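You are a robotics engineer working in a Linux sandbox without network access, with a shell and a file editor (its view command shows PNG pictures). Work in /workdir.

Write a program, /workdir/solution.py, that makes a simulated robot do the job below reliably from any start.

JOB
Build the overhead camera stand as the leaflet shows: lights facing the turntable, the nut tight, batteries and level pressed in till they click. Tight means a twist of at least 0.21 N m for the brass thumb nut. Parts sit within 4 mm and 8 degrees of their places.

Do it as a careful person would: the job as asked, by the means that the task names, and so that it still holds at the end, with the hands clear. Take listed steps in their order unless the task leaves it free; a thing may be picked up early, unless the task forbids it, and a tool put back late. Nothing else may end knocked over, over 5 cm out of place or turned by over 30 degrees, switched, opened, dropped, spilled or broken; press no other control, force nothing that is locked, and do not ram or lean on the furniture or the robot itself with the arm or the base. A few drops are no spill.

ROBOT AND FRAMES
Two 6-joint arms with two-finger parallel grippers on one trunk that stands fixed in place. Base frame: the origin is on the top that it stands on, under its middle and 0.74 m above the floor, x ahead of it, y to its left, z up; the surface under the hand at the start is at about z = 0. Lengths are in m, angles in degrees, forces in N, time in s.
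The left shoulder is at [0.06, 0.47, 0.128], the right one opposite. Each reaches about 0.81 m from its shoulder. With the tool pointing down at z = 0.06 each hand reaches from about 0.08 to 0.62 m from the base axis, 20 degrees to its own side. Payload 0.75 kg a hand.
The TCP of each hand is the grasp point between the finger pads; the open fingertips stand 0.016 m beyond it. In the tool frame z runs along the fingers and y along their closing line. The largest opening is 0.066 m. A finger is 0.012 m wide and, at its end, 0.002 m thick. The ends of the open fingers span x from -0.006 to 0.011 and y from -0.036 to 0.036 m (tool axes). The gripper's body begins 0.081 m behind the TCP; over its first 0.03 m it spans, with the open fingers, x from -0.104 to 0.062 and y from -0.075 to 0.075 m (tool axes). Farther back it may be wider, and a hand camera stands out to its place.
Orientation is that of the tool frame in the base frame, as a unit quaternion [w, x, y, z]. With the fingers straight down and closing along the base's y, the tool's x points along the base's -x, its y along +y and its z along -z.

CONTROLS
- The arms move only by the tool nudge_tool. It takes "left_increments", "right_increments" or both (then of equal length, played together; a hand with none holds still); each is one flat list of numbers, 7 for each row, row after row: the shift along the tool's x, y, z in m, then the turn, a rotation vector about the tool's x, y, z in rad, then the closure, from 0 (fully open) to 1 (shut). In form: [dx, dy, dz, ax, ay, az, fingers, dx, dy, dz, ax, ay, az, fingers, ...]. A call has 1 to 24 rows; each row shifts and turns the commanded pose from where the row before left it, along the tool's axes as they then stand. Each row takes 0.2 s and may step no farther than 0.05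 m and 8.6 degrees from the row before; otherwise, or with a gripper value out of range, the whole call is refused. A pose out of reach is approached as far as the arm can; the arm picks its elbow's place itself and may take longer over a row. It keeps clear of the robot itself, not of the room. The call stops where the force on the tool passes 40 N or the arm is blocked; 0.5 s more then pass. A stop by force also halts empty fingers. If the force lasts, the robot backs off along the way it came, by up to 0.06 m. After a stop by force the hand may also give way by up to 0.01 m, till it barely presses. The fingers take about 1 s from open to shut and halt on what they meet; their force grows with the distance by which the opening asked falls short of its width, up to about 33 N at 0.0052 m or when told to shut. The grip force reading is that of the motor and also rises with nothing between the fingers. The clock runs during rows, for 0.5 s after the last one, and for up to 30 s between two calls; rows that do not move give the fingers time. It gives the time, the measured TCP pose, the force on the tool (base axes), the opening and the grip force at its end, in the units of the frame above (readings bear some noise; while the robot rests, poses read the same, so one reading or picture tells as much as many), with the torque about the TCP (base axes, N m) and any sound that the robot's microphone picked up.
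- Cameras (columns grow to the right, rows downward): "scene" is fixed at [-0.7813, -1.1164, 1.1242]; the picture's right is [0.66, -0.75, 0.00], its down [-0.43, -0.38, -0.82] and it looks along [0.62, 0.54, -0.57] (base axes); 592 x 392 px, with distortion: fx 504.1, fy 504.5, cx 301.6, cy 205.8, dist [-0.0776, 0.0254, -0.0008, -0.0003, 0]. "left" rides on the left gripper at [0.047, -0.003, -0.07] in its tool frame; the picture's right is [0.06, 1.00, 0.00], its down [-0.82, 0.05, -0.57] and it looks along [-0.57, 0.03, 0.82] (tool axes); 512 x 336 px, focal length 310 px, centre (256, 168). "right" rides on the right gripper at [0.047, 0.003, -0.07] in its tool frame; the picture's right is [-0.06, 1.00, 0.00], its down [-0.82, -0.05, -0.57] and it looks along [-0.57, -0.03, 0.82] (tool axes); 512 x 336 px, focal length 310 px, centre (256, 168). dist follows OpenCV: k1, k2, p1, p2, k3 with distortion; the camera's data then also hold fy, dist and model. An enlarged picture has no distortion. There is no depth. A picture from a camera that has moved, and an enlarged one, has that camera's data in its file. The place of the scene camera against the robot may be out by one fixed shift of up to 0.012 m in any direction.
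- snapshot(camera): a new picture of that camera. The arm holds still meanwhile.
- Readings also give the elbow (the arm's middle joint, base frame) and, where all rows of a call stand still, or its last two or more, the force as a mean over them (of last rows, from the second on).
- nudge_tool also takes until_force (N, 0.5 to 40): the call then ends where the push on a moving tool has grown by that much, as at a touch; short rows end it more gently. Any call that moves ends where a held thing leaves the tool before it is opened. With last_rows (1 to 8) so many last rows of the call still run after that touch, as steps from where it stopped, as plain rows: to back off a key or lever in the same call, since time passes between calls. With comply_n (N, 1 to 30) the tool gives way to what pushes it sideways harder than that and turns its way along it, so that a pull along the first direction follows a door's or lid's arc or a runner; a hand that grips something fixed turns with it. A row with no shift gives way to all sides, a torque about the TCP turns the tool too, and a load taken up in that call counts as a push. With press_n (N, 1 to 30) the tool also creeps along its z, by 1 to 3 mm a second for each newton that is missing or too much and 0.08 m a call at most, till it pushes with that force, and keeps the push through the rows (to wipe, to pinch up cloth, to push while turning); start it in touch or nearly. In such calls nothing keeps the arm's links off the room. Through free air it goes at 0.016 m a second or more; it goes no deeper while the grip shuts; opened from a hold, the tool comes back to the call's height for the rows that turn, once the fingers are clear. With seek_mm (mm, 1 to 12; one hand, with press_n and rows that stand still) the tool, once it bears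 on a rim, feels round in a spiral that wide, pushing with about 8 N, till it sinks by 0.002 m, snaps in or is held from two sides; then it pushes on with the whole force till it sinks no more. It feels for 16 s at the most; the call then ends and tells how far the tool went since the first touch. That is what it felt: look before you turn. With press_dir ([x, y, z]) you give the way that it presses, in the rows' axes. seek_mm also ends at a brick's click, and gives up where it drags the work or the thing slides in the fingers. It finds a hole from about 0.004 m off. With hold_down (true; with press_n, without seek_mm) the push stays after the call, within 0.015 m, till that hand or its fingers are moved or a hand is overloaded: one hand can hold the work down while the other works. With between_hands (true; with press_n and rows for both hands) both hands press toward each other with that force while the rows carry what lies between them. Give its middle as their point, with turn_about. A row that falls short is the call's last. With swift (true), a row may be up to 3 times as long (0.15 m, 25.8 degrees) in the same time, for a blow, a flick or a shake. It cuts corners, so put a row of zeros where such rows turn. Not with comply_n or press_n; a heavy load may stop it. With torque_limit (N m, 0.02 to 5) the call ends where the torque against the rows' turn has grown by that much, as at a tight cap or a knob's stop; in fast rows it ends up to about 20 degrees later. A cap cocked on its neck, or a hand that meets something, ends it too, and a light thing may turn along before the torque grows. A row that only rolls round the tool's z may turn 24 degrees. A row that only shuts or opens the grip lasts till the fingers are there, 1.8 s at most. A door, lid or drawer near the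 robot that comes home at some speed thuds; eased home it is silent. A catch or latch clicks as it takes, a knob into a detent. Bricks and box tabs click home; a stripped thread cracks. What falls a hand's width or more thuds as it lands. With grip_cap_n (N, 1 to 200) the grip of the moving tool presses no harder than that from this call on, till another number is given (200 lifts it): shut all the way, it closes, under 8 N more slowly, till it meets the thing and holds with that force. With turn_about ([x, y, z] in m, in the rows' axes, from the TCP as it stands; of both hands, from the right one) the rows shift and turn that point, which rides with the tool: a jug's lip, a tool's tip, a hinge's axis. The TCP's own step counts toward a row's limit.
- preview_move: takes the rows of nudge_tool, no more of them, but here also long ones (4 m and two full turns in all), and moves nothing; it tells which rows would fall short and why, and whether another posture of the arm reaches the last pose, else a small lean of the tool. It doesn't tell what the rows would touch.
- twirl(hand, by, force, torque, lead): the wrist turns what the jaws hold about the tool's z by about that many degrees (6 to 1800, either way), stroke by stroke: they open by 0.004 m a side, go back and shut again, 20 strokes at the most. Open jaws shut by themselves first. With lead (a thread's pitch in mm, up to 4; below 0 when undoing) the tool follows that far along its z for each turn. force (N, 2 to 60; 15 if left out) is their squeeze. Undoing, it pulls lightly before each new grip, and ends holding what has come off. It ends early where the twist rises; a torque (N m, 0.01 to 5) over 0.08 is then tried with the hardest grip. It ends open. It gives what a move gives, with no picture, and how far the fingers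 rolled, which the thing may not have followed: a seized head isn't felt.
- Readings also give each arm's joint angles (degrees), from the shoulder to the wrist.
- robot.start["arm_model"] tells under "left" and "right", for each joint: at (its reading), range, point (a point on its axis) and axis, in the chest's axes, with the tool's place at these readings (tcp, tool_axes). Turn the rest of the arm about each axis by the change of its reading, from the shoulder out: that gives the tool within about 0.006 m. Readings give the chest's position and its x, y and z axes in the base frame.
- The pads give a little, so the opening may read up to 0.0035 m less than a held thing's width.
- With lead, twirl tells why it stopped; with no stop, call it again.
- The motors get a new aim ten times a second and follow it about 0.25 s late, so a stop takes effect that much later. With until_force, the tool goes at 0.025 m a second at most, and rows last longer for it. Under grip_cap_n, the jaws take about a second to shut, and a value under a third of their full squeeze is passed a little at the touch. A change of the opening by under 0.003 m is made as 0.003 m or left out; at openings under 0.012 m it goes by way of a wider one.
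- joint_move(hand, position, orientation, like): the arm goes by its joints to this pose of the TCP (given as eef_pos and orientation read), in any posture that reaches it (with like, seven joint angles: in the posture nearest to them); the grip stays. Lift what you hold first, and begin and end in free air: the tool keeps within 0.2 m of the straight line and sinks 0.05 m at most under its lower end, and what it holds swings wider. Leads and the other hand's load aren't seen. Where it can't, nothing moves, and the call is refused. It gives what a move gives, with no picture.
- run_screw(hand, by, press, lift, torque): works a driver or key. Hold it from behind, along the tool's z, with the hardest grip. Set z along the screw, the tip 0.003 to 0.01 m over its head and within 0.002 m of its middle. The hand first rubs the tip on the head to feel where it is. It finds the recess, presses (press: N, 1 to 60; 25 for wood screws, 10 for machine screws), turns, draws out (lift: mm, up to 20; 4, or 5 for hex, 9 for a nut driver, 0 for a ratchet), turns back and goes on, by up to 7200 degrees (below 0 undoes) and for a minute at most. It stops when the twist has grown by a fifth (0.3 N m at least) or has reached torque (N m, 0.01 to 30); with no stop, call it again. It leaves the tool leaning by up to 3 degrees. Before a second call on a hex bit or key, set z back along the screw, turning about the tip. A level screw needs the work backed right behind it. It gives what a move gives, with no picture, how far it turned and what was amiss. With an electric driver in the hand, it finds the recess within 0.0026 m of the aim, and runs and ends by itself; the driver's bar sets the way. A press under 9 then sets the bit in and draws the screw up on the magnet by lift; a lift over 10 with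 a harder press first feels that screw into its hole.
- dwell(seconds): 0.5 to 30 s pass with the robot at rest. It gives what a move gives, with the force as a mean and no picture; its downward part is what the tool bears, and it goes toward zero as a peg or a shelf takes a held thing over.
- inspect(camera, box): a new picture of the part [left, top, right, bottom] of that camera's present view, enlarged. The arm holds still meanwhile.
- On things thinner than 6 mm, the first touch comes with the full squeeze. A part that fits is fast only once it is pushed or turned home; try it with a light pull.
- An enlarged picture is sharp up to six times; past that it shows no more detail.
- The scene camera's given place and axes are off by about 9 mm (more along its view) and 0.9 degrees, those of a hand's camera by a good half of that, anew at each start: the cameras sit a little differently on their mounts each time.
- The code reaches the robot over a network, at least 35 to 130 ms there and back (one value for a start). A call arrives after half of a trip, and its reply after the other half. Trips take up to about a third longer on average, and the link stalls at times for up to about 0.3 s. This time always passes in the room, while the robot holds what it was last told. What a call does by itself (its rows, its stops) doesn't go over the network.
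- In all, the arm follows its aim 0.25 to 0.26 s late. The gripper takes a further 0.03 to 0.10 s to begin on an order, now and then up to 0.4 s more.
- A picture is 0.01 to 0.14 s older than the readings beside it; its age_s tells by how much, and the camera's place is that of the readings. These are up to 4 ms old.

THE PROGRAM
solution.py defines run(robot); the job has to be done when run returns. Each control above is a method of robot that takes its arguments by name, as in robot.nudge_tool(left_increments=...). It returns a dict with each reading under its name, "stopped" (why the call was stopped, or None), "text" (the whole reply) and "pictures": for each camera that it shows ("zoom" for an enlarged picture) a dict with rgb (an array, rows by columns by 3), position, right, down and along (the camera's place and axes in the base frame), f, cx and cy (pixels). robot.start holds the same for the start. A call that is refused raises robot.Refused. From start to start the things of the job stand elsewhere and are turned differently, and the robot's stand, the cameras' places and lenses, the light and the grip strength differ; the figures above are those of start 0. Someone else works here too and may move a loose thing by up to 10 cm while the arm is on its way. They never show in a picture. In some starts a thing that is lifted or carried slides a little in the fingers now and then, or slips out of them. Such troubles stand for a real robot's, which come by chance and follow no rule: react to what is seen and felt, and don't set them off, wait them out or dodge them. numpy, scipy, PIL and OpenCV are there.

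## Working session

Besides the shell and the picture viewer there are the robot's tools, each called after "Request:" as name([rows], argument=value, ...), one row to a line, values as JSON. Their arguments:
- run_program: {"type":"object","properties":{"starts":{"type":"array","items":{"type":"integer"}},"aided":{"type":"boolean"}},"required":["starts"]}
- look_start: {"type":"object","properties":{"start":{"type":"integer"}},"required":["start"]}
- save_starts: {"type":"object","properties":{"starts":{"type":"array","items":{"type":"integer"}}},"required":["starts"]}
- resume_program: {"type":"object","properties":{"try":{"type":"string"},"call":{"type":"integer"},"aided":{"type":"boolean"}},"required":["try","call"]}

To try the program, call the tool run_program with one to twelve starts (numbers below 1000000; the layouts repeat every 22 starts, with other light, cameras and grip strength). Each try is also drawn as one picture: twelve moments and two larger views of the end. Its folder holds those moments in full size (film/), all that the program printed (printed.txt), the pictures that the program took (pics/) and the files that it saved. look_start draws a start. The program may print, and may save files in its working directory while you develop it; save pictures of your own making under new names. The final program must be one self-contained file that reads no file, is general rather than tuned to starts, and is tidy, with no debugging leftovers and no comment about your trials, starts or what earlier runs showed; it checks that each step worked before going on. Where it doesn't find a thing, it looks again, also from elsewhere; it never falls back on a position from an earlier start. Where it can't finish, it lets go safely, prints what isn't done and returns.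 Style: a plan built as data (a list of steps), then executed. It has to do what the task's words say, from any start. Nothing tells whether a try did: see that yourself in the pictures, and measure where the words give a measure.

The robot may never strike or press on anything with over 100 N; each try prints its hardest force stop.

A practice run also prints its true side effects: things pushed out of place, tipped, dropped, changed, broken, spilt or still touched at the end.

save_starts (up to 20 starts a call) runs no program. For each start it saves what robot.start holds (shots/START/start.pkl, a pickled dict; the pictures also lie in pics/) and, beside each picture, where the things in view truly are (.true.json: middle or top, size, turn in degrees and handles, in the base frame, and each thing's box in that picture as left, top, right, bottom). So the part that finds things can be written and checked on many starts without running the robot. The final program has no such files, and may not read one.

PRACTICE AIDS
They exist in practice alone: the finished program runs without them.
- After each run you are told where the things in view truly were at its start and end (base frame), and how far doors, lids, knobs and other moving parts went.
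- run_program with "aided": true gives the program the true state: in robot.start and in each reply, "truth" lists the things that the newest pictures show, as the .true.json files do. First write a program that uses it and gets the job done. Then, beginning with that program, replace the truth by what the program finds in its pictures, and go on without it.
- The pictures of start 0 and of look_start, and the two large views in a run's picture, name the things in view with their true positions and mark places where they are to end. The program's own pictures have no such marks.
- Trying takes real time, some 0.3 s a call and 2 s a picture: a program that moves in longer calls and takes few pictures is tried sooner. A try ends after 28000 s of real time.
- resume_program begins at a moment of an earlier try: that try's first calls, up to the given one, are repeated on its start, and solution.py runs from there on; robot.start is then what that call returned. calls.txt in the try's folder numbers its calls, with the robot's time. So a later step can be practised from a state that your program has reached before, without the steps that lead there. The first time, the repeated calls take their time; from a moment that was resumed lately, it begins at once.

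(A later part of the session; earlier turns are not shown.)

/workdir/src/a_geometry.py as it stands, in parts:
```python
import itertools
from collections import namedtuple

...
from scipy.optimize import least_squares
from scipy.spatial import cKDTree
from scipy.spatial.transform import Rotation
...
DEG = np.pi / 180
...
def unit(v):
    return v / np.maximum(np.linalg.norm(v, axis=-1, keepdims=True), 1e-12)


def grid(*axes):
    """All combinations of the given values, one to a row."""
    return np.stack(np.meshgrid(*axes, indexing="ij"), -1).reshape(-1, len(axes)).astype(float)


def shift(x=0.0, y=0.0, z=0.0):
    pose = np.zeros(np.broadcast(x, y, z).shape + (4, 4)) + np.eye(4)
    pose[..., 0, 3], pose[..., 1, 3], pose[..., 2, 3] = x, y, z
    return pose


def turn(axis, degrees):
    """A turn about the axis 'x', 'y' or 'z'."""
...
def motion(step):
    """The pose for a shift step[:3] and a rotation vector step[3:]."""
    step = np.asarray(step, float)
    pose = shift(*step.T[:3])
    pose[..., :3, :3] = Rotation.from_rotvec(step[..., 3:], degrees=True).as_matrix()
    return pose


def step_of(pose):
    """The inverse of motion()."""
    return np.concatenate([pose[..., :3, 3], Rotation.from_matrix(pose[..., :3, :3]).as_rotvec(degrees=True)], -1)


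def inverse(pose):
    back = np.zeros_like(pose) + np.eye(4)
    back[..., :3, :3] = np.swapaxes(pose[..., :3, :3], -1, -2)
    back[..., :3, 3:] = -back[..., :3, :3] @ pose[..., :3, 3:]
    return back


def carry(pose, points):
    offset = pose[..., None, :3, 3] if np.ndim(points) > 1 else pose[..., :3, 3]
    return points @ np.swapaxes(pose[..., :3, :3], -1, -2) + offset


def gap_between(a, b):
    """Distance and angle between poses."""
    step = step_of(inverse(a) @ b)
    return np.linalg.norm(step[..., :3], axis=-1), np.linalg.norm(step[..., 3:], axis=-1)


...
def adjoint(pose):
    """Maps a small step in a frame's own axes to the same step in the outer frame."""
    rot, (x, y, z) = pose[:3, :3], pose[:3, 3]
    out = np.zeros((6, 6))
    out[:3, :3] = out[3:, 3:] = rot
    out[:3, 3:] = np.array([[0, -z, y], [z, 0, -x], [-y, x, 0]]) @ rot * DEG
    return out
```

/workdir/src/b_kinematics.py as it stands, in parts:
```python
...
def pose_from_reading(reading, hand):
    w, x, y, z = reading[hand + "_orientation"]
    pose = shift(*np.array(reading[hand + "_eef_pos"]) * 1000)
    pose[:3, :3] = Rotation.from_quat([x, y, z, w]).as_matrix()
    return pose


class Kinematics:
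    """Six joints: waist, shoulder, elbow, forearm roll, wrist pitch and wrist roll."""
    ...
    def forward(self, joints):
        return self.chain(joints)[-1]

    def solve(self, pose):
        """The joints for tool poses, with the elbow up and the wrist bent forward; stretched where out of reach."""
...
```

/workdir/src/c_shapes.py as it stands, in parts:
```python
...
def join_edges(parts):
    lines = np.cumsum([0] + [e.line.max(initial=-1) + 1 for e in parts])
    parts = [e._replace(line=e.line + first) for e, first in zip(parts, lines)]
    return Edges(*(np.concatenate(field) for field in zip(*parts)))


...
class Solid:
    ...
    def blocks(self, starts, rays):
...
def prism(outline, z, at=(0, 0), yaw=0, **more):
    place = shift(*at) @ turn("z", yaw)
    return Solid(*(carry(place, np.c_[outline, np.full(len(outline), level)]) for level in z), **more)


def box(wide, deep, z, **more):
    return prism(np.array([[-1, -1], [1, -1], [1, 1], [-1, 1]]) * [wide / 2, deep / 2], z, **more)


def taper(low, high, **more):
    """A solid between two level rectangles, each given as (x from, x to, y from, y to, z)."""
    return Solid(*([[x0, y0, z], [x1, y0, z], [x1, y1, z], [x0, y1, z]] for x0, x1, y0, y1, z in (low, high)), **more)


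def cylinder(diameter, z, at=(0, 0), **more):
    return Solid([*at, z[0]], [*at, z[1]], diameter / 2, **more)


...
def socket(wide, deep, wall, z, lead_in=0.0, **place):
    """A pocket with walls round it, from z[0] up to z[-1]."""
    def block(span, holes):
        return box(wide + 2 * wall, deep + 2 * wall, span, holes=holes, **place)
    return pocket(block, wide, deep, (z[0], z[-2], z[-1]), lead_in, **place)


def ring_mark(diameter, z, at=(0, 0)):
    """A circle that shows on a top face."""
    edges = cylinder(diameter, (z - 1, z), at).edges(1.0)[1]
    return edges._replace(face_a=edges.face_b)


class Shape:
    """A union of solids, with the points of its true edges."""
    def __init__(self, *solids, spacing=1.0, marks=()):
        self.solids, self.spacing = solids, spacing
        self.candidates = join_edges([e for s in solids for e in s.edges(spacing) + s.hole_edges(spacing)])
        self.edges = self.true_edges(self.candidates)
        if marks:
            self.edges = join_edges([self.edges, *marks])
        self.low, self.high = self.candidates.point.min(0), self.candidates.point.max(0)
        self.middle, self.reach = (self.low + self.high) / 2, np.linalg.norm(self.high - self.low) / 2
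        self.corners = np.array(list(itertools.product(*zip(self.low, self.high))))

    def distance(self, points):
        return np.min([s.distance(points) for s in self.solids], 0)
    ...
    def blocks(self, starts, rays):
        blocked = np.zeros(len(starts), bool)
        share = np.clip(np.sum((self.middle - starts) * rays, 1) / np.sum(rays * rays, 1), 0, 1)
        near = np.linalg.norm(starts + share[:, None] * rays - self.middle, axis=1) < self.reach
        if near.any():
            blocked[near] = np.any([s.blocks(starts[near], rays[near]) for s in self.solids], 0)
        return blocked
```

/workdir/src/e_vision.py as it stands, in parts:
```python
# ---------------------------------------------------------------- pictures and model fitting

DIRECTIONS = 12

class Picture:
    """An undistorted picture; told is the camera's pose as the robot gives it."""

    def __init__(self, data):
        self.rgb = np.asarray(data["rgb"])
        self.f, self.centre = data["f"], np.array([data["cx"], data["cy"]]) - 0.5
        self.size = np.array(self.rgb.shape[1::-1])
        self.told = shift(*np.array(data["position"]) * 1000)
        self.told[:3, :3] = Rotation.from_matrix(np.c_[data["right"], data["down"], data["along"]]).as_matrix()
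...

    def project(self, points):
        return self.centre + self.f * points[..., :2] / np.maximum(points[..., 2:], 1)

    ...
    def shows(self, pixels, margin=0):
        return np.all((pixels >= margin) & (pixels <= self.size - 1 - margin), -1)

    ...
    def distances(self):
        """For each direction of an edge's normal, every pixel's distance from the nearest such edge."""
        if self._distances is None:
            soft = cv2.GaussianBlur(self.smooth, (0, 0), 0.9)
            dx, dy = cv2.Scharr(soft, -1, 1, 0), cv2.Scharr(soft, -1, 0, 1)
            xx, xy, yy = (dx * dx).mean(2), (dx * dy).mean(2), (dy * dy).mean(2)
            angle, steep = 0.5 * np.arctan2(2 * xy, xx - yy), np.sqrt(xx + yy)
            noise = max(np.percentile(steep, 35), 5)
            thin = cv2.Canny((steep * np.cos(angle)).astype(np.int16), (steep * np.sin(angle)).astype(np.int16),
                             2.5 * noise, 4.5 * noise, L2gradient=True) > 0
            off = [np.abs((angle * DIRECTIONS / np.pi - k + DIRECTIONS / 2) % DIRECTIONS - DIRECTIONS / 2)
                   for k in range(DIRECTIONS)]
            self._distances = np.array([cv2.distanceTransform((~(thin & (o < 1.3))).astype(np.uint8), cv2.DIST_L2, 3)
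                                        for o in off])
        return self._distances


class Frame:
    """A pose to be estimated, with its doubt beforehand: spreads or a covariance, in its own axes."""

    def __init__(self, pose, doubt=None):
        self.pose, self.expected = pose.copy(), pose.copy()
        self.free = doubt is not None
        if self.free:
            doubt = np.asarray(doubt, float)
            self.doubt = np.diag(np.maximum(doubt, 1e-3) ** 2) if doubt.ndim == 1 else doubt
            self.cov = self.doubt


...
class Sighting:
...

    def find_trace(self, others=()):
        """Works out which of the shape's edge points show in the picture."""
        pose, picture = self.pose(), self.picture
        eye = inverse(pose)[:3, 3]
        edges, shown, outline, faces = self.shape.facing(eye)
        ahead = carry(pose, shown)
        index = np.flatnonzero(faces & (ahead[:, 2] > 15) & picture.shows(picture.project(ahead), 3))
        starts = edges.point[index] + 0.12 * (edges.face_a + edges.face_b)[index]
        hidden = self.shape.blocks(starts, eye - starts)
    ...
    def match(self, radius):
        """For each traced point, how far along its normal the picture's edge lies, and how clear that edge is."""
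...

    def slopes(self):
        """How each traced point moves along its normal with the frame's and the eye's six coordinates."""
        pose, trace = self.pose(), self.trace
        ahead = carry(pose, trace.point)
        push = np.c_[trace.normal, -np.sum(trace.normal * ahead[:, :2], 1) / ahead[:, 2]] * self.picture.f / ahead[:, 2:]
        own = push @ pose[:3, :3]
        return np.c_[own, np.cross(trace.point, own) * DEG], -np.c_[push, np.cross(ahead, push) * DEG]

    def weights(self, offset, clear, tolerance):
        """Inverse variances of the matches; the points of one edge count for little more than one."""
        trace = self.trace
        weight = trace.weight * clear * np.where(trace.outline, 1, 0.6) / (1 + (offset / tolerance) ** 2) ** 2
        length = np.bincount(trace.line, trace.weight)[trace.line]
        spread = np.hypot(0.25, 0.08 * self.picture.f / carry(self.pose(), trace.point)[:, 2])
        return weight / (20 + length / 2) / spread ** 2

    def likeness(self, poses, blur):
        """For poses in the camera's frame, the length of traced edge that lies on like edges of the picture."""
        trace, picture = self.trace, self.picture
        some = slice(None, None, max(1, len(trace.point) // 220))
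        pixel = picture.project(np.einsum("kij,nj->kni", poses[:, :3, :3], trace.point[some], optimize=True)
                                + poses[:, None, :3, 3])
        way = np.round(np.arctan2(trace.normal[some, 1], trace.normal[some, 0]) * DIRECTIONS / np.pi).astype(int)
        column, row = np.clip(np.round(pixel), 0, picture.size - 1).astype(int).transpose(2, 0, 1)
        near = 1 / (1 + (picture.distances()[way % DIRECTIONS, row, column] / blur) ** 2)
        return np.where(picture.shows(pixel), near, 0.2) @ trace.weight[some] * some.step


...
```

View /workdir/pics/m1.png

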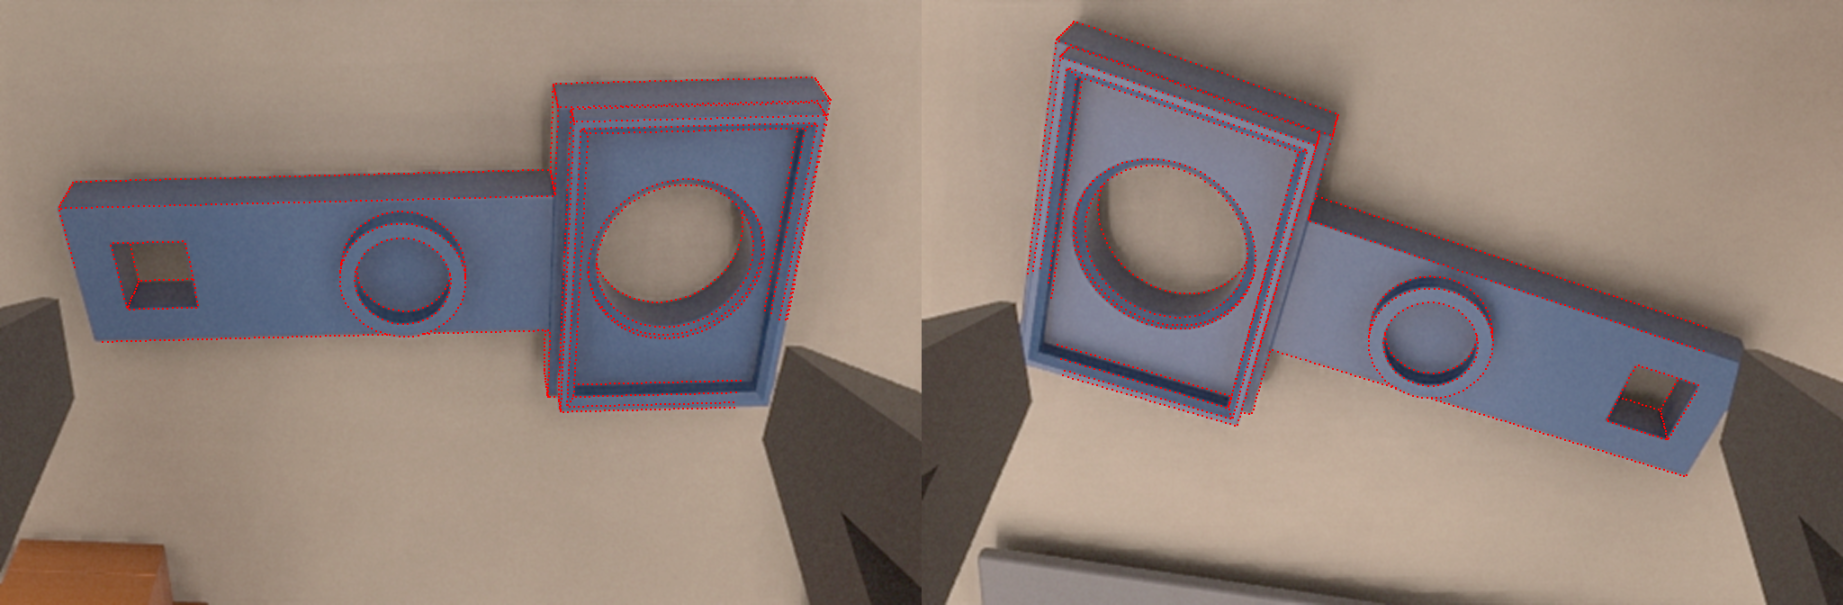

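```bash
cd /workdir; cp -r src /tmp/src_ctx1; cp -r tools /tmp/tools_ctx1
python3 - <<'E'
import re
p='/workdir/src/e_vision.py'; s=open(p).read()
a=s.index('class Picture:'); b=s.index('    def project(')
s=s[:a]+'''def told_camera(data):
    """A camera's pose as the robot gives it."""
    pose = shift(*np.array(data["position"]) * 1000)
    pose[:3, :3] = Rotation.from_matrix(np.c_[data["right"], data["down"], data["along"]]).as_matrix()
    return pose


class Picture:
    """An undistorted picture, taken from the frame eye; bodies are the robot's links as they stood."""

    def __init__(self, data, eye, bodies=()):
        self.rgb, self.eye, self.bodies = np.asarray(data["rgb"]), eye, bodies
        self.f, self.centre = data["f"], np.array([data["cx"], data["cy"]]) - 0.5
        self.size = np.array(self.rgb.shape[1::-1])
        self.smooth = cv2.GaussianBlur(16 * np.sqrt(self.rgb.astype(np.float32) + 12), (0, 0), 0.7)
        self._distances = None

'''+s[b:]
s=s.replace('''            self._distances = np.array([cv2.distanceTransform((~(thin & (o < 1.3))).astype(np.uint8), cv2.DIST_L2, 3)
                                        for o in off])''','''            self._distances = np.array([cv2.distanceTransform((~(thin & (o < 1.3))).astype(np.uint8), cv2.DIST_L2, 3)
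                                        for o in off], np.float16)''')
a=s.index('class Frame:'); b=s.index('    def find_trace(')
s=s[:a]+'''def spread(doubt, pivot=np.eye(4)):
    """The covariance of a pose that is unsure by three shifts and three turns in the frame pivot."""
    root = adjoint(pivot) * np.maximum(doubt, 1e-3)
    return root @ root.T


class Frame:
    """A pose on a parent frame. With a doubt (a covariance in its own axes), pictures may correct it."""

    def __init__(self, pose, doubt=None, parent=None):
        self.anchor(pose, doubt, parent)

    def anchor(self, pose, doubt=None, parent=None):
        self.pose = self.expected = pose
        self.doubt = self.cov = doubt
        self.parent = parent

    def outer(self):
        return self.parent.world() if self.parent else np.eye(4)

    def world(self):
        return self.outer() @ self.pose

    def lineage(self):
        return [self] + (self.parent.lineage() if self.parent else [])


Trace = namedtuple("Trace", "point along pixel normal weight line outline index")


class Sighting:
    """A shape at a frame, as one picture shows it. One that isn't fitted only hides others."""

    def __init__(self, picture, shape, frame, fitted=True):
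        self.picture, self.shape, self.frame, self.fitted = picture, shape, frame, fitted
        self.trace, self.support, self.seen = None, 0.0, 0.0

    def pose(self):
        return inverse(self.picture.eye.world()) @ self.frame.world()

    def sense(self, frame):
        """1 where the shape moves with frame, -1 where the camera does, 0 where both or neither do."""
        return (frame in self.frame.lineage()) - (frame in self.picture.eye.lineage())

'''+s[b:]
a=s.index('    def slopes('); b=s.index('    def weights(')
s=s[:a]+'''    def slopes(self, frame):
        """How each traced point moves along its normal with a frame's six coordinates."""
        ahead, normal = carry(self.pose(), self.trace.point), self.trace.normal
        push = np.c_[normal, -np.sum(normal * ahead[:, :2], 1) / ahead[:, 2]] * self.picture.f / ahead[:, 2:]
        camera = inverse(frame.world()) @ self.picture.eye.world()
        push = push @ camera[:3, :3].T
        return self.sense(frame) * np.c_[push, np.cross(carry(camera, ahead), push) * DEG]

'''+s[b:]
a=s.index('    def likeness(')
s=s[:a]+'''    def likeness(self, frame, poses, blur):
        """For poses of a frame, the length of traced edge that lies on like edges of the picture."""
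        trace, picture = self.trace, self.picture
        moves = frame.outer() @ poses @ inverse(frame.world())
        poses = inverse(picture.eye.world()) @ (moves if self.sense(frame) > 0 else inverse(moves)) @ self.frame.world()
        some = slice(None, None, max(1, len(trace.point) // 160))
        pixel = picture.project(carry(poses, trace.point[some]))
        way = np.round(np.arctan2(trace.normal[some, 1], trace.normal[some, 0]) * DIRECTIONS / np.pi).astype(int)
        column, row = np.clip(np.round(pixel), 0, picture.size - 1).astype(int).transpose(2, 0, 1)
        near = 1 / (1 + (picture.distances()[way % DIRECTIONS, row, column].astype(float) / blur) ** 2)
        return np.where(picture.shows(pixel), near, 0.2) @ trace.weight[some] * some.step


def search(frame, sightings, tries=400):
    """Moves one frame, within its doubt, to where the pictures' edges agree best with the shapes."""
    rng = np.random.default_rng(0)
    mine = [s for s in sightings if s.fitted and s.sense(frame) and len(s.find_trace(sightings).point) > 3]
    if not mine:
        return
    root = np.linalg.cholesky(frame.doubt)
    sway = max(np.sqrt(np.average(np.sum((s.slopes(frame) @ root) ** 2, 1), weights=s.trace.weight)) for s in mine)
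    length = sum(s.trace.weight.sum() for s in mine)
    home = np.linalg.solve(root, step_of(inverse(frame.expected) @ frame.pose))
    guesses, width = np.vstack([home, 1.3 * rng.standard_normal((3 * tries, 6))]), 0.6
    while True:
        blur, poses = max(1.2, 0.5 * width * sway), frame.expected @ motion(guesses @ root.T)
        score = sum(s.likeness(frame, poses, blur) for s in mine) - 0.003 * length * np.sum(guesses ** 2, 1)
        order = np.argsort(-score)
        if width * sway < 1.0:
            frame.pose = poses[order[0]]
            return
        elite, width = guesses[order[:tries // 14]], 0.6 * width
        parents = elite[rng.integers(len(elite), size=(3, tries))]
        mixed = parents[0] + rng.uniform(0, 0.7, (tries, 1)) * (parents[1] - parents[2])
        guesses = np.vstack([elite, mixed + 0.6 * width * rng.standard_normal((tries, 6))])


def refine(sightings, radii=(5, 4, 3, 2.5, 2, 2)):
    """Adjusts all doubted frames together so that the shapes' edges lie on the pictures' edges."""
    fitted = [s for s in sightings if s.fitted]
    frames = dict.fromkeys(f for s in fitted for f in s.frame.lineage() + s.picture.eye.lineage() if f.doubt is not None)
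    place = {frame: slice(6 * i, 6 * i + 6) for i, frame in enumerate(frames)}
    for round_, radius in enumerate(radii):
        normal, pull = np.zeros((6 * len(place),) * 2), np.zeros(6 * len(place))
        for frame, at in place.items():
            normal[at, at] = np.linalg.inv(frame.doubt)
            pull[at] = normal[at, at] @ step_of(inverse(frame.pose) @ frame.expected)
        for s in fitted:
            if round_ in (0, len(radii) // 2):
                s.find_trace(sightings)
            s.seen, s.support = s.trace.weight.sum(), 0.0
            if len(s.trace.point) < 4:
                continue
            offset, clear = s.match(radius)
            s.support = np.average(clear / (1 + (offset / 1.2) ** 4), weights=s.trace.weight)
            weight, slope = s.weights(offset, clear, 0.6 * radius), np.zeros((len(offset), len(pull)))
            for frame in filter(s.sense, place):
                slope[:, place[frame]] = s.slopes(frame)
            normal += slope.T @ (slope * weight[:, None])
            pull += slope.T @ (weight * offset)
        cov = np.linalg.inv(normal)
        for frame, at in place.items():
            frame.pose, frame.cov = frame.pose @ motion((cov @ pull)[at]), cov[at, at]


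def support_of(frame, sightings):
    """The share of a frame's traced edge that the pictures bear out, and that edge's length in pixels."""
    mine = [s for s in sightings if s.frame is frame and s.fitted]
    seen = sum(s.seen for s in mine)
    return sum(s.support * s.seen for s in mine) / max(seen, 1), seen
'''
open(p,'w').write(s)

p='/workdir/src/c_shapes.py'; s=open(p).read()
s=s.replace('''def ring_mark(diameter, z, at=(0, 0)):
    """A circle that shows on a top face."""
    edges = cylinder(diameter, (z - 1, z), at).edges(1.0)[1]
    return edges._replace(face_a=edges.face_b)
''','''def mark(solid):
    """The outline of a solid's top, as a line drawn on a flat face."""
    edges = join_edges(solid.edges(1.0)[1::3])
    return edges._replace(face_a=edges.face_b)
''')
s=s.replace('''        self.corners = np.array(list(itertools.product(*zip(self.low, self.high))))

''','''        self.corners = grid(*zip(self.low, self.high))

    def box_distance(self, points):
        beyond = np.maximum(self.low - points, points - self.high)
        return np.linalg.norm(np.maximum(beyond, 0), axis=-1) + np.minimum(beyond.max(-1), 0)

''')
s+='''

class Cloud:
    """Points that stand for a moving body; it reaches pad beyond them."""

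    def __init__(self, points, pad):
        self.points, self.pad = points, pad
        self.middle = (points.min(0) + points.max(0)) / 2
        self.reach = np.linalg.norm(points - self.middle, axis=1).max() + pad


def skin(solid, spacing, pad):
    """A cloud over the faces of a four-sided solid."""
    corners = np.array([solid.low, solid.high])[:, [0, 1, 3, 2]].reshape(2, 2, 2, 3)
    lengths = [np.linalg.norm(np.diff(corners, axis=k), axis=-1).max() for k in range(3)]
    share = grid(*(np.linspace(0, 1, int(length / spacing) + 2) for length in lengths))
    share = share[np.any(share % 1 == 0, 1)]
    return Cloud(np.einsum("in,jn,kn,ijkc->nc", *([1 - s, s] for s in share.T), corners), pad)


def room_between(movers, obstacles, room):
    """Lowers room to the clearances between (cloud, poses) and (shape, pose or poses); below zero they collide."""
    for shape, pose in obstacles:
        back = inverse(pose)
        for cloud, poses in movers:
            middle = carry(back, carry(poses, cloud.middle)[:, None])[:, 0]
            near = (shape.box_distance(middle) < cloud.reach + room) & (room > -5)
            if near.any():
                points = carry((back @ poses)[near], cloud.points)
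                gaps = shape.box_distance(points)
                close = gaps < room[near, None] + cloud.pad
                if close.any():
                    gaps[close] = np.maximum(gaps[close], shape.distance(points[close]))
                    room[near] = np.minimum(room[near], gaps.min(1) - cloud.pad)
    return room
'''
open(p,'w').write(s)
p='/workdir/src/a_geometry.py'; s=open(p).read()
s=s.replace("import itertools\n","").replace("from scipy.spatial import cKDTree","from scipy.sparse.csgraph import dijkstra\nfrom scipy.spatial import cKDTree")
open(p,'w').write(s)
E
cat > src/d_parts.py <<'E'
# ---------------------------------------------------------------- the robot's links

PAD = np.array([3.6, 0.0, 11.0])
WIDEST = 66.0
FINGER_CUTS = [(-20, 20, 6, 24, -81), (-29, 29, 6, 24, -54), (-17.8, 17.9, 4.4, 21.2, -30), (-1.2, 8.5, -0.1, 1.9, 15.6)]


def finger(side):
    cuts = [(x0, x1, side * y0, side * y1, z) for x0, x1, y0, y1, z in FINGER_CUTS]
    return Shape(*map(taper, cuts, cuts[1:]))


FINGERS = {side: finger(side) for side in (-1, 1)}
HAND = Shape(box(44, 150, (-105, -78)), box(56, 56, (-165, -105)), box(84, 48, (-140, -86), at=(-66, 0)),
             box(42, 30, (-105, -68), at=(42, 0)), box(60, 80, (-225, -165)), spacing=8)
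LOWER_ARM = Shape(box(40, 40, (40, 170)), box(60, 80, (170, 325)), box(70, 90, (-40, 40)), spacing=8)
TOP_ARM = Shape(box(30, 30, (70, 270)), box(50, 80, (-40, 70)), box(100, 90, (270, 330), at=(35, 0)), spacing=8)
FOOT = Shape(cylinder(120, (0, 75)), cylinder(205, (0, 14)), box(110, 110, (0, 70), at=(-140, 0)), spacing=8)
MAST = Shape(cylinder(105, (0, 105)), taper((-20, 30, -22, 22, 90), (-180, -130, -22, 22, 560)),
             box(130, 130, (540, 760), at=(-120, 0)), spacing=8)
FINGER_CLOUDS = {side: [skin(solid, spacing, pad) for solid, spacing, pad in zip(shape.solids, (12, 9, 4), (5, 3, 0))]
                 for side, shape in FINGERS.items()}
HAND_CLOUDS = [skin(solid, 14, 7) for solid in HAND.solids]
LOWER_ARM_CLOUDS = [skin(solid, 24, 12) for solid in LOWER_ARM.solids]
TOP_ARM_CLOUDS = [skin(solid, 24, 12) for solid in TOP_ARM.solids[::2]]

# ---------------------------------------------------------------- the parts, each upright as it is built in

ACROSS = {"x": turn("z", 90), "y": np.eye(4), "z": turn("x", 90)}


def grips(across, width, pads, cost=0.0, tilts=range(-180, 180, 15)):
    """(tool pose, width, cost) for jaws that close along an axis at each of the pad points, the best first."""
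    return [(shift(*pad) @ ACROSS[across] @ DOWN @ turn("y", tilt) @ turn("z", flip) @ shift(*-PAD),
             width, cost + 0.4 * rank) for rank, pad in enumerate(pads) for tilt in tilts for flip in (0, 180)]


class Kind:
    """A kind of thing. It looks the same after each of its twins; it may be set down in each of its rests."""

    def __init__(self, name, shape, folds=1, holds=(), rests=(np.eye(4),), either_end=False):
        self.name, self.shape = name, shape
        self.twins = turn("z", np.arange(folds) * 360 / folds)
        if either_end:
            self.twins = np.concatenate([self.twins, self.twins @ shift(z=shape.high[2]) @ turn("y", 180)])
        self.rests = [self.resting(rest) for rest in rests]
        points = shape.edges.point
        self.cloud = Cloud(points[np.unique(np.round(points / 8), axis=0, return_index=True)[1]], 3)
        if holds:
            self.grips, self.widths, self.grip_costs = map(np.array, zip(*holds))

    def resting(self, rotation):
        """The pose in which it stands on the table's origin, so turned."""
        x, y, _ = carry(rotation, self.shape.middle)
        return shift(-x, -y, -carry(rotation, self.shape.edges.point)[:, 2].min()) @ rotation


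def sheet_of(name, wide, high):
    pads = [(x * (wide / 2 - 9), 0, high - drop) for drop, across in ((8, (0, 1, -1)), (30, (1, -1))) for x in across]
    return Kind(name, Shape(box(wide, 4, (0, high), fillet=0.4)), 2,
                grips("y", 4, pads, tilts=range(-120, 121, 15)), rests=())


LYING = turn("x", 90)
PIN = (0, -27.5)
BASE = Kind("stand base", Shape(
    box(299.4, 204.4, (3, 11), fillet=0.3), cylinder(10, (11, 17), at=PIN),
    *socket(20.65, 20.65, 2.95, (11, 61), 1.5, at=(0, 77.5)),
    *(solid for side in (-1, 1) for solid in socket(12.75, 12.75, 2.85, (11, 36), 1.5, at=(side * 125, -27.5))
      + socket(61.9, 5.1, 2.95, (11, 25), 1.5, at=(side * 72, 52.5), yaw=-side * 35)),
    spacing=1.5, marks=[mark(cylinder(6, (17, 19), at=PIN))]), rests=())
TURNTABLE = Kind("turntable", Shape(
    cylinder(110, (10, 28), holes=[cylinder(103.6, (13, 40))], fillet=0.3), cylinder(30, (0, 10)), spacing=1.5),
    24, grips("y", 3.2, [(0, 53.4, 20)], tilts=(-30, -15, 0, 15, 30)))
WHITE_CARD = sheet_of("white bounce card", 60, 85)
BLACK_CARD = sheet_of("black bounce card", 60, 85)
DIFFUSER = sheet_of("daylight diffuser", 48, 64)
POST = Kind("light post", Shape(box(12, 12, (0, 80), fillet=0.7)), 4,
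            grips("y", 12, [(0, 0, z) for z in (66, 48, 30)]), rests=[LYING])
LIGHT = Kind("panel light", Shape(
    box(56, 26, (0, 50), at=(0, 1), fillet=0.6), *socket(31.3, 15.05, 2.9, (0, 5, 36), 1.5, at=(0, -22.5)),
    box(56.4, 8.4, (0, 5.2), at=(0, 18.2)),
    *(solid for side in (-1, 1) for solid in (box(2.4, 3.8, (5.2, 40), at=(side * 27, 17.9)),
                                              box(7.9, 2.6, (5.2, 40), at=(side * 24.25, 21.1))))),
    1, grips("x", 56, [(0, 0, 32)]) + grips("z", 50, [(0, 1, 25)], 1))
BATTERY = Kind("light battery", Shape(box(30, 14, (0, 56), fillet=1)), 2,
               grips("x", 30, [(0, 0, 44)]) + grips("y", 14, [(0, 0, 44)], 1), rests=[np.eye(4), LYING], either_end=True)
COLUMN = Kind("camera column", Shape(
    box(20, 20, (0, 161.5), fillet=0.8), box(14.2, 14.2, (161.5, 172.6), fillet=0.5),
    cylinder(7.8, (172.6, 187), fillet=0.8)), 4, grips("y", 20, [(0, 0, z) for z in (142, 110, 80)]), rests=[LYING])
BRACKET = Kind("camera arm", Shape(
    box(30, 96, (0, 12), at=(0, 32), holes=[box(14.75, 14.75, (-1, 30))]),
    cylinder(25, (12, 17), at=(0, 50), holes=[cylinder(18.95, (0, 30), at=(0, 50))]),
    *(box(64, 50, z, at=(0, 105), holes=[cylinder(bore, (-1, 30), at=(0, 105))])
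      for z, bore in (((0, 10.5), 31.6), ((10.5, 12), 35.2))),
    *socket(57.6, 39.5, 2.85, (12, 18), 1.5, at=(0, 105))), 1, grips("x", 30, [(0, 62, 7), (0, 35, 7)]))
NUT = Kind("brass thumb nut", Shape(
    prism(14 * turn("z", np.arange(15, 360, 30))[:, :2, 0], (4, 16), holes=[cylinder(8.5, (-1, 20))]),
    cylinder(16, (0, 4)), spacing=0.7), 12, grips("y", 27, [(0, 0, 10.5)]))
CAMERA = Kind("small camera", Shape(
    box(56, 38, (22, 50), fillet=2), cylinder(28.7, (0, 22)),
    marks=[mark(cylinder(12.6, (49, 50))), mark(box(44.9, 29.3, (49, 50)))]), 2,
    grips("y", 38, [(0, 0, 38)]) + grips("x", 56, [(0, 0, 38)], 0.6))
LEVEL = Kind("bubble level", Shape(
    cylinder(18, (0, 16), fillet=1), spacing=0.7, marks=[mark(cylinder(ring, (15, 16))) for ring in (8.15, 4.04)]),
    12, grips("y", 18, [(0, 0, 11.5)]))
BLOCK = Kind("post block", Shape(box(160, 60, (0, 30), holes=[
    box(hole, hole, (6, 40), at=(x, 0)) for x, hole in ((-55, 16.8), (0, 24.9), (55, 16.8))]), spacing=1.5), 2)
RACK = Kind("card rack", Shape(box(80, 170, (0, 26), holes=[
    box(wide, 8, (6, 40), at=(0, y)) for y, wide in ((-66, 52.5), (-22, 52.5), (22, 63.8), (66, 63.8))]), spacing=1.5))
E
cat > src/f_arm.py <<'E'
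# ---------------------------------------------------------------- one arm with its hand and camera

HAND_DOUBT = spread((2, 2, 2, 0.4, 0.4, 0.4))
PARKED = np.array([0.0, -30, 100, 0, 80, 0])


class Trouble(Exception):
    """Something went wrong that another try may mend."""


class Arm:
    """Knows where its hand truly is: the motors' angles plus fixed offsets, corrected locally by pictures."""

    def __init__(self, robot, hand):
        self.robot, self.hand = robot, hand
        self.kinematics = Kinematics(robot.start, hand)
        self.aim = pose_from_reading(robot.start, hand)
        self.mount = inverse(self.aim) @ told_camera(robot.start["pictures"][hand])
        self.offsets, self.bias = np.zeros(6), np.zeros(6)
        self.closure, self.held, self.heard = 0.0, None, ""
        self.note(robot.start, np.eye(4))

    def note(self, reply, drift):
        self.motors = self.kinematics.solve(pose_from_reading(reply, self.hand))
        self.gap = reply[self.hand + "_finger_gap"] * 1000
        self.frame = Frame(drift @ self.kinematics.forward(self.joints()), HAND_DOUBT)
        if self.held:
            self.held.parent = self.frame

    def joints(self):
        return self.motors + self.offsets

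    def drift(self):
        return self.frame.pose @ inverse(self.kinematics.forward(self.joints()))

    def joints_for(self, pose):
        return self.kinematics.solve(inverse(self.drift()) @ pose)

    def leeway(self, joints):
        return np.minimum(self.kinematics.leeway(joints), self.kinematics.leeway(joints - self.offsets))

    def bodies(self):
        """(shape, frame) for each link."""
        chain = self.kinematics.chain(self.joints())
        return [(FINGERS[side], Frame(shift(y=side * self.gap / 2), parent=self.frame)) for side in FINGERS] + [
            (HAND, self.frame), (LOWER_ARM, Frame(chain[2])), (TOP_ARM, Frame(chain[1]))]

    def reset_aim(self, joints):
        """Goes a short way in free air by an absolute order, so that the commanded pose is known."""
        pose = self.kinematics.forward(joints - self.offsets + self.bias)
        reply = self.robot.joint_move(hand=self.hand, position=(pose[:3, 3] / 1000).tolist(),
                                      orientation=np.roll(Rotation.from_matrix(pose[:3, :3]).as_quat(), 1).tolist())
        self.aim = pose
        self.note(reply, self.drift())

    def send(self, poses, **options):
        """Commands these poses, one to a row. Tells why it was stopped, if it was."""
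        drift = self.drift()
        for first in range(0, len(poses), 24):
            aims = np.concatenate([[self.aim], poses[first:first + 24]])
            steps = step_of(inverse(aims[:-1]) @ aims[1:]) * np.repeat([0.001, DEG], 3)
            rows = np.c_[steps.round(7), np.full(len(steps), self.closure)]
            reply = self.robot.nudge_tool(**{self.hand + "_increments": rows.ravel().tolist()}, **options)
            self.aim, self.heard = aims[-1], self.heard + reply["text"]
            self.note(reply, drift)
            if reply["stopped"] or options:
                self.aim = pose_from_reading(reply, self.hand)
                return reply["stopped"]
        return None

    def follow(self, path, stride=45.0, **options):
        """Moves through joint angles, in rows that the robot takes."""
        path = [self.kinematics.solve(self.aim), *(np.array(path) - self.offsets + self.bias)]
        poses = []
        for here, there in zip(path, path[1:]):
            rows = 1
            while True:
                stretch = self.kinematics.forward(np.linspace(here, there, rows + 1))
                distance, angle = gap_between(stretch[:-1], stretch[1:])
                if distance.max() < stride and angle.max() < 8.3 and np.abs(there - here).max() < 12 * rows:
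                    break
                rows += 1
            poses += list(stretch[1:])
        return self.send(poses, **options)

    def move(self, path, stride=45.0):
        stopped = self.follow(path, stride)
        if stopped:
            raise Trouble(f"the {self.hand} arm was stopped ({stopped})")

    def line_to(self, pose, stride):
        """Joint angles along the straight line from where the hand is."""
        step = step_of(inverse(self.frame.pose) @ pose)
        rows = int(max(np.linalg.norm(step[:3]) / stride, np.linalg.norm(step[3:]) / 4)) + 1
        path = self.joints_for(self.frame.pose @ motion(np.linspace(0, 1, rows + 1)[1:, None] * step))
        if self.leeway(path).min() < min(-2, self.leeway(self.joints())) or np.abs(path[-1] - self.joints()).max() > 90:
            raise Trouble(f"the {self.hand} arm can't reach there")
        return path

    def glide(self, pose, stride=10.0):
        self.move(self.line_to(pose, stride))

    def settle(self, pose, away, tip, tolerance, tries=5):
        """Brings the point tip of the hand to its place at pose, coming from the direction away.

        The joints stick, so each try runs up from the same side and corrects the aim by what the last one missed.
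        """
        goal = self.joints_for(pose)
        for distance in (15, 22, 30, 40):
            run_up = self.joints_for(shift(*distance * away) @ pose) - goal
            run_up = np.where(run_up < 0, -1, 1) * np.maximum(np.abs(run_up), 1.5)
            ends = carry(self.kinematics.forward(np.array([goal, goal + run_up])), tip)
            if (ends[1] - ends[0]) @ away > 12:
                break
        for attempt in range(tries):
            self.move([goal + share * run_up for share in (1, 1, 0.5, 0.2, 0.05, 0)])
            miss = carry(self.frame.pose, tip) - carry(pose, tip)
            along = miss @ away
            if np.linalg.norm(miss - 0.6 * along * away) < tolerance and gap_between(self.frame.pose, pose)[1] < 0.7:
                return
            self.bias = self.bias + (0.6 if attempt else 1) * np.clip(goal - self.joints(), -2, 2)

    def set_jaws(self, gap):
        self.closure = float(np.clip(1 - gap / WIDEST, 0, 1))
        self.send([self.aim])
E
cat > src/g_cell.py <<'E'
# ---------------------------------------------------------------- the work place: what stands where, ways and views

MARGIN = 22.0
JOINT_WEIGHTS = np.array([1, 1, 1, 0.7, 0.7, 0.5])
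LOOSE = (2.5, 2.5, 0.3, 0.3, 0.3, 2.0)
SEATED = (0.4, 0.4, 0.6, 0.8, 0.8, 1.2)
IN_HAND = (2.5, 0.4, 2.5, 1.0, 4.0, 1.0)


class Thing(Frame):
    """Something on the table, in a hand or on another thing; built tells that it is in its final place."""

    def __init__(self, kind, pose, doubt=None, parent=None):
        super().__init__(pose, doubt, parent)
        self.kind, self.shape, self.name, self.built = kind, kind.shape, kind.name, False

    def middle(self):
        return carry(self.world(), self.shape.middle)

    def lie_at(self, pose, doubt=LOOSE):
        """Puts it on the table, doubted along the table's axes."""
        self.anchor(pose, spread(doubt, inverse(pose) @ shift(*carry(pose, self.shape.middle))))


class Cell:
    def __init__(self, robot):
        self.robot = robot
        self.arms = [Arm(robot, "left"), Arm(robot, "right")]
        self.things, self.base = [], None
        self.feet = {arm: (FOOT, shift(*arm.kinematics.shoulder[:2])) for arm in self.arms}
        self.fixtures = [(Shape(box(4000, 4000, (-100, 0)), spacing=500), np.eye(4)), (MAST, np.eye(4))]
        self.table = (0, 600, -600, 600)

    def other(self, arm):
        return self.arms[1 - self.arms.index(arm)]

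    def holder(self, thing):
        return next((arm for arm in self.arms if arm.held is thing), None)

    def obstacles(self, arm, without=(), alone=False):
        """(shape, pose) for all that an arm has to keep clear of; alone leaves out the other arm."""
        other = self.other(arm)
        found = self.fixtures + [self.feet[other]]
        found += [(thing.shape, thing.world()) for thing in self.things if thing is not arm.held and thing not in without]
        return found + ([] if alone else [(shape, frame.world()) for shape, frame in other.bodies()])

    def room(self, arm, joints, gap, obstacles, load=None, enough=MARGIN):
        """The clearance in each of the postures; load is a held thing."""
        chain = arm.kinematics.chain(joints)
        hand = [(cloud, chain[-1]) for cloud in HAND_CLOUDS]
        hand += [(cloud, chain[-1] @ shift(y=side * gap / 2)) for side in FINGERS for cloud in FINGER_CLOUDS[side]]
        hand += [(load.kind.cloud, chain[-1] @ load.pose)] if load else []
        links = [(cloud, chain[2]) for cloud in LOWER_ARM_CLOUDS] + [(cloud, chain[1]) for cloud in TOP_ARM_CLOUDS]
        room = room_between(hand + links, obstacles, np.full(len(joints), float(enough)))
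        return room_between(hand, [self.feet[arm], (TOP_ARM, chain[1])], room)

    def way(self, arm, goal):
        """The corners of a free way through joint space, or None."""
        start, obstacles, rng = arm.joints(), self.obstacles(arm), np.random.default_rng(0)
        ends = np.array([start, goal])
        poses = arm.kinematics.forward(ends)
        nodes = [ends, np.c_[ends[:, :1], np.tile(PARKED[1:5], (2, 1)), ends[:, 5:]]]
        nodes += [arm.kinematics.solve(shift(z=up) @ poses @ shift(z=-back))
                  for up, back in ((30, 0), (0, 40), (70, 0), (40, 60), (130, 0), (100, 100), (200, 40))]
        nodes = np.concatenate(nodes)
        mixed = np.einsum("nk,nkj->nj", rng.dirichlet([1, 1, 1], 90), nodes[rng.integers(len(nodes), size=(90, 3))])
        nodes = np.concatenate([nodes, mixed + rng.normal(0, 12, mixed.shape) - [0, 8, 0, 0, 0, 0]])
        room = self.room(arm, nodes, arm.gap, obstacles, arm.held)
        nodes = nodes[(np.arange(len(nodes)) < 2) | (arm.leeway(nodes) > 0) & (room > min(room[:2].min(), 12))]
        length = np.linalg.norm((nodes[:, None] - nodes) * JOINT_WEIGHTS, axis=-1) + 8
        free = set()
        for _ in range(150):
            total, before = dijkstra(length, indices=0, return_predecessors=True)
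            if not np.isfinite(total[1]):
                return None
            route = [1]
            while route[0]:
                route.insert(0, before[route[0]])
            for a, b in zip(route, route[1:]):
                if (a, b) not in free:
                    line = np.linspace(nodes[a], nodes[b], int(length[a, b] / 2))
                    from_ends = np.linalg.norm((line[:, None] - ends) * JOINT_WEIGHTS, axis=-1)
                    need = np.minimum(room[:2] + 1.2 * from_ends, MARGIN).min(1) - 2
                    if np.any(self.room(arm, line, arm.gap, obstacles, arm.held) < need):
                        length[a, b] = length[b, a] = np.inf
                        break
                    free.add((a, b))
            else:
                return nodes[route[1:]]
        return None

    def travel(self, arm, goal):
        """Takes an arm to a posture, first sending the other one home if it is in the way."""
        other = self.other(arm)
        links = [(shape, frame.world()) for shape, frame in other.bodies()]
        crowded = self.room(arm, goal[None], WIDEST, links, arm.held, 60)[0] < 60
        way = None if crowded and not other.held else self.way(arm, goal)
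        if way is None and not other.held and np.abs(other.joints() - PARKED).max() > 5:
            self.travel_alone(other, PARKED)
        self.travel_alone(arm, goal, way)

    def travel_alone(self, arm, goal, way=None):
        way = self.way(arm, goal) if way is None else way
        if way is None:
            raise Trouble(f"no free way for the {arm.hand} arm")
        arm.frame.pose = arm.kinematics.forward(arm.joints())
        arm.move(way)

    def shoot(self, arm, target=None, field=None):
        """A picture from a hand; with a target, enlarged to show about field across."""
        eye = Frame(arm.mount, parent=arm.frame)
        bodies = arm.bodies()[:2] + self.other(arm).bodies()
        whole = self.robot.start["pictures"][arm.hand]
        size = np.array(np.shape(whole["rgb"])[1::-1])
        if target is not None:
            ahead = carry(inverse(eye.world()), target)
            half = size / 2 * np.clip(field * whole["f"] / max(ahead[2], 1) / size[0], 1 / 6, 1)
            if half[0] < 0.4 * size[0]:
                middle = np.clip([whole["cx"], whole["cy"]] + whole["f"] * ahead[:2] / ahead[2], half, size - half)
                window = np.round(np.r_[middle - half, middle + half]).astype(int).tolist()
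                return Picture(self.robot.inspect(camera=arm.hand, box=window)["pictures"]["zoom"], eye, bodies)
        return Picture(self.robot.snapshot(camera=arm.hand)["pictures"][arm.hand], eye, bodies)

    def sightings(self, pictures, wanted):
        """All that the pictures may show; the wanted things, and fingers that hold one of them, are fitted."""
        hands = [thing.parent for thing in wanted if self.holder(thing)]
        found = [Sighting(picture, shape, frame, frame.parent in hands)
                 for picture in pictures for shape, frame in picture.bodies]
        found += [Sighting(picture, shape, Frame(pose), False)
                  for picture in pictures for shape, pose in self.fixtures[1:]]
        return found + [Sighting(picture, thing.shape, thing, thing in wanted)
                        for picture in pictures for thing in self.things]

    def see(self, pictures, wanted, fresh=1):
        """Fits things and hands to pictures, of which the last fresh ones are new."""
        sightings = self.sightings(pictures, wanted)
        held = [thing for thing in wanted if self.holder(thing)]
        for picture in pictures[-fresh:]:
            mine = [s for s in sightings if s.picture is picture]
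            steady = self.sightings([picture], [thing for thing in wanted if thing not in held])
            search(picture.eye.parent, steady if len(held) < len(wanted) else mine)
        for thing in held:
            search(thing, sightings)
        refine(sightings)
        return sightings

    def near(self, point, distance):
        return [thing for thing in self.things
                if thing.shape.box_distance(carry(inverse(thing.world()), point)) < distance]

    def viewpoint(self, arms, points, before=(), heights=(25, 40, 55), distances=(190, 260, 350)):
        """An arm and a posture from which it sees most of the points, from elsewhere than the pictures before."""
        target = points.mean(0)
        around, height, distance = grid(np.arange(0, 360, 15), heights, distances).T
        eyes = shift(*target) @ turn("z", around) @ turn("y", -90 - height) @ shift(z=-distance)
        aslant = np.ones(len(eyes))
        for picture in before:
            aslant *= np.linalg.norm(np.cross(eyes[:, :3, 2], unit(target - picture.eye.world()[:3, 3])), axis=1)
        best = (-np.inf, None, None)
        for arm in arms:
            cameras = eyes[:, None] @ turn("z", np.arange(0, 360, 30)) @ turn("x", -14)
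            joints = arm.kinematics.solve(cameras @ inverse(arm.mount))
            effort = np.linalg.norm((joints - arm.joints()) * JOINT_WEIGHTS, axis=-1)
            effort[arm.leeway(joints) < 5] = np.inf
            tries = np.argsort(effort, 1)[:, :3]
            eye, roll = np.repeat(np.arange(len(eyes)), 3), tries.ravel()
            eye, roll = (index[np.isfinite(effort[eye, roll])] for index in (eye, roll))
            obstacles = self.obstacles(arm)
            roomy = self.room(arm, joints[eye, roll], WIDEST, obstacles, enough=35) > 34
            eye, roll = eye[roomy], roll[roomy]
            if not len(eye):
                continue
            rays = eyes[eye, None, :3, 3] - points
            starts = points + 2.5 * unit(rays)
            hidden = np.zeros(len(eye) * len(points), bool)
            for shape, pose in obstacles[1:]:
                back = inverse(pose)
                hidden |= shape.blocks(carry(back, starts.reshape(-1, 3)), rays.reshape(-1, 3) @ back[:3, :3].T)
            shown = 1 - hidden.reshape(len(eye), -1).mean(1)
            worth = shown / max(shown.max(), 0.01) * aslant[eye] - effort[eye, roll] / 900 - distance[eye] / 2500
            pick = np.argmax(worth)
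            best = max(best, (worth[pick], arm, joints[eye[pick], roll[pick]]), key=lambda choice: choice[0])
        if best[1] is None:
            raise Trouble("no place to look from")
        return best[1:]

    def observe(self, arms, points, before=(), field=150, **limits):
        """A picture of the points from a fresh viewpoint."""
        arm, joints = self.viewpoint(arms, points, before, **limits)
        if arm.gap < WIDEST - 3:
            arm.set_jaws(WIDEST)
        self.travel_alone(arm, joints)
        return self.shoot(arm, points.mean(0), field)
E
```

```text
(no output)
```

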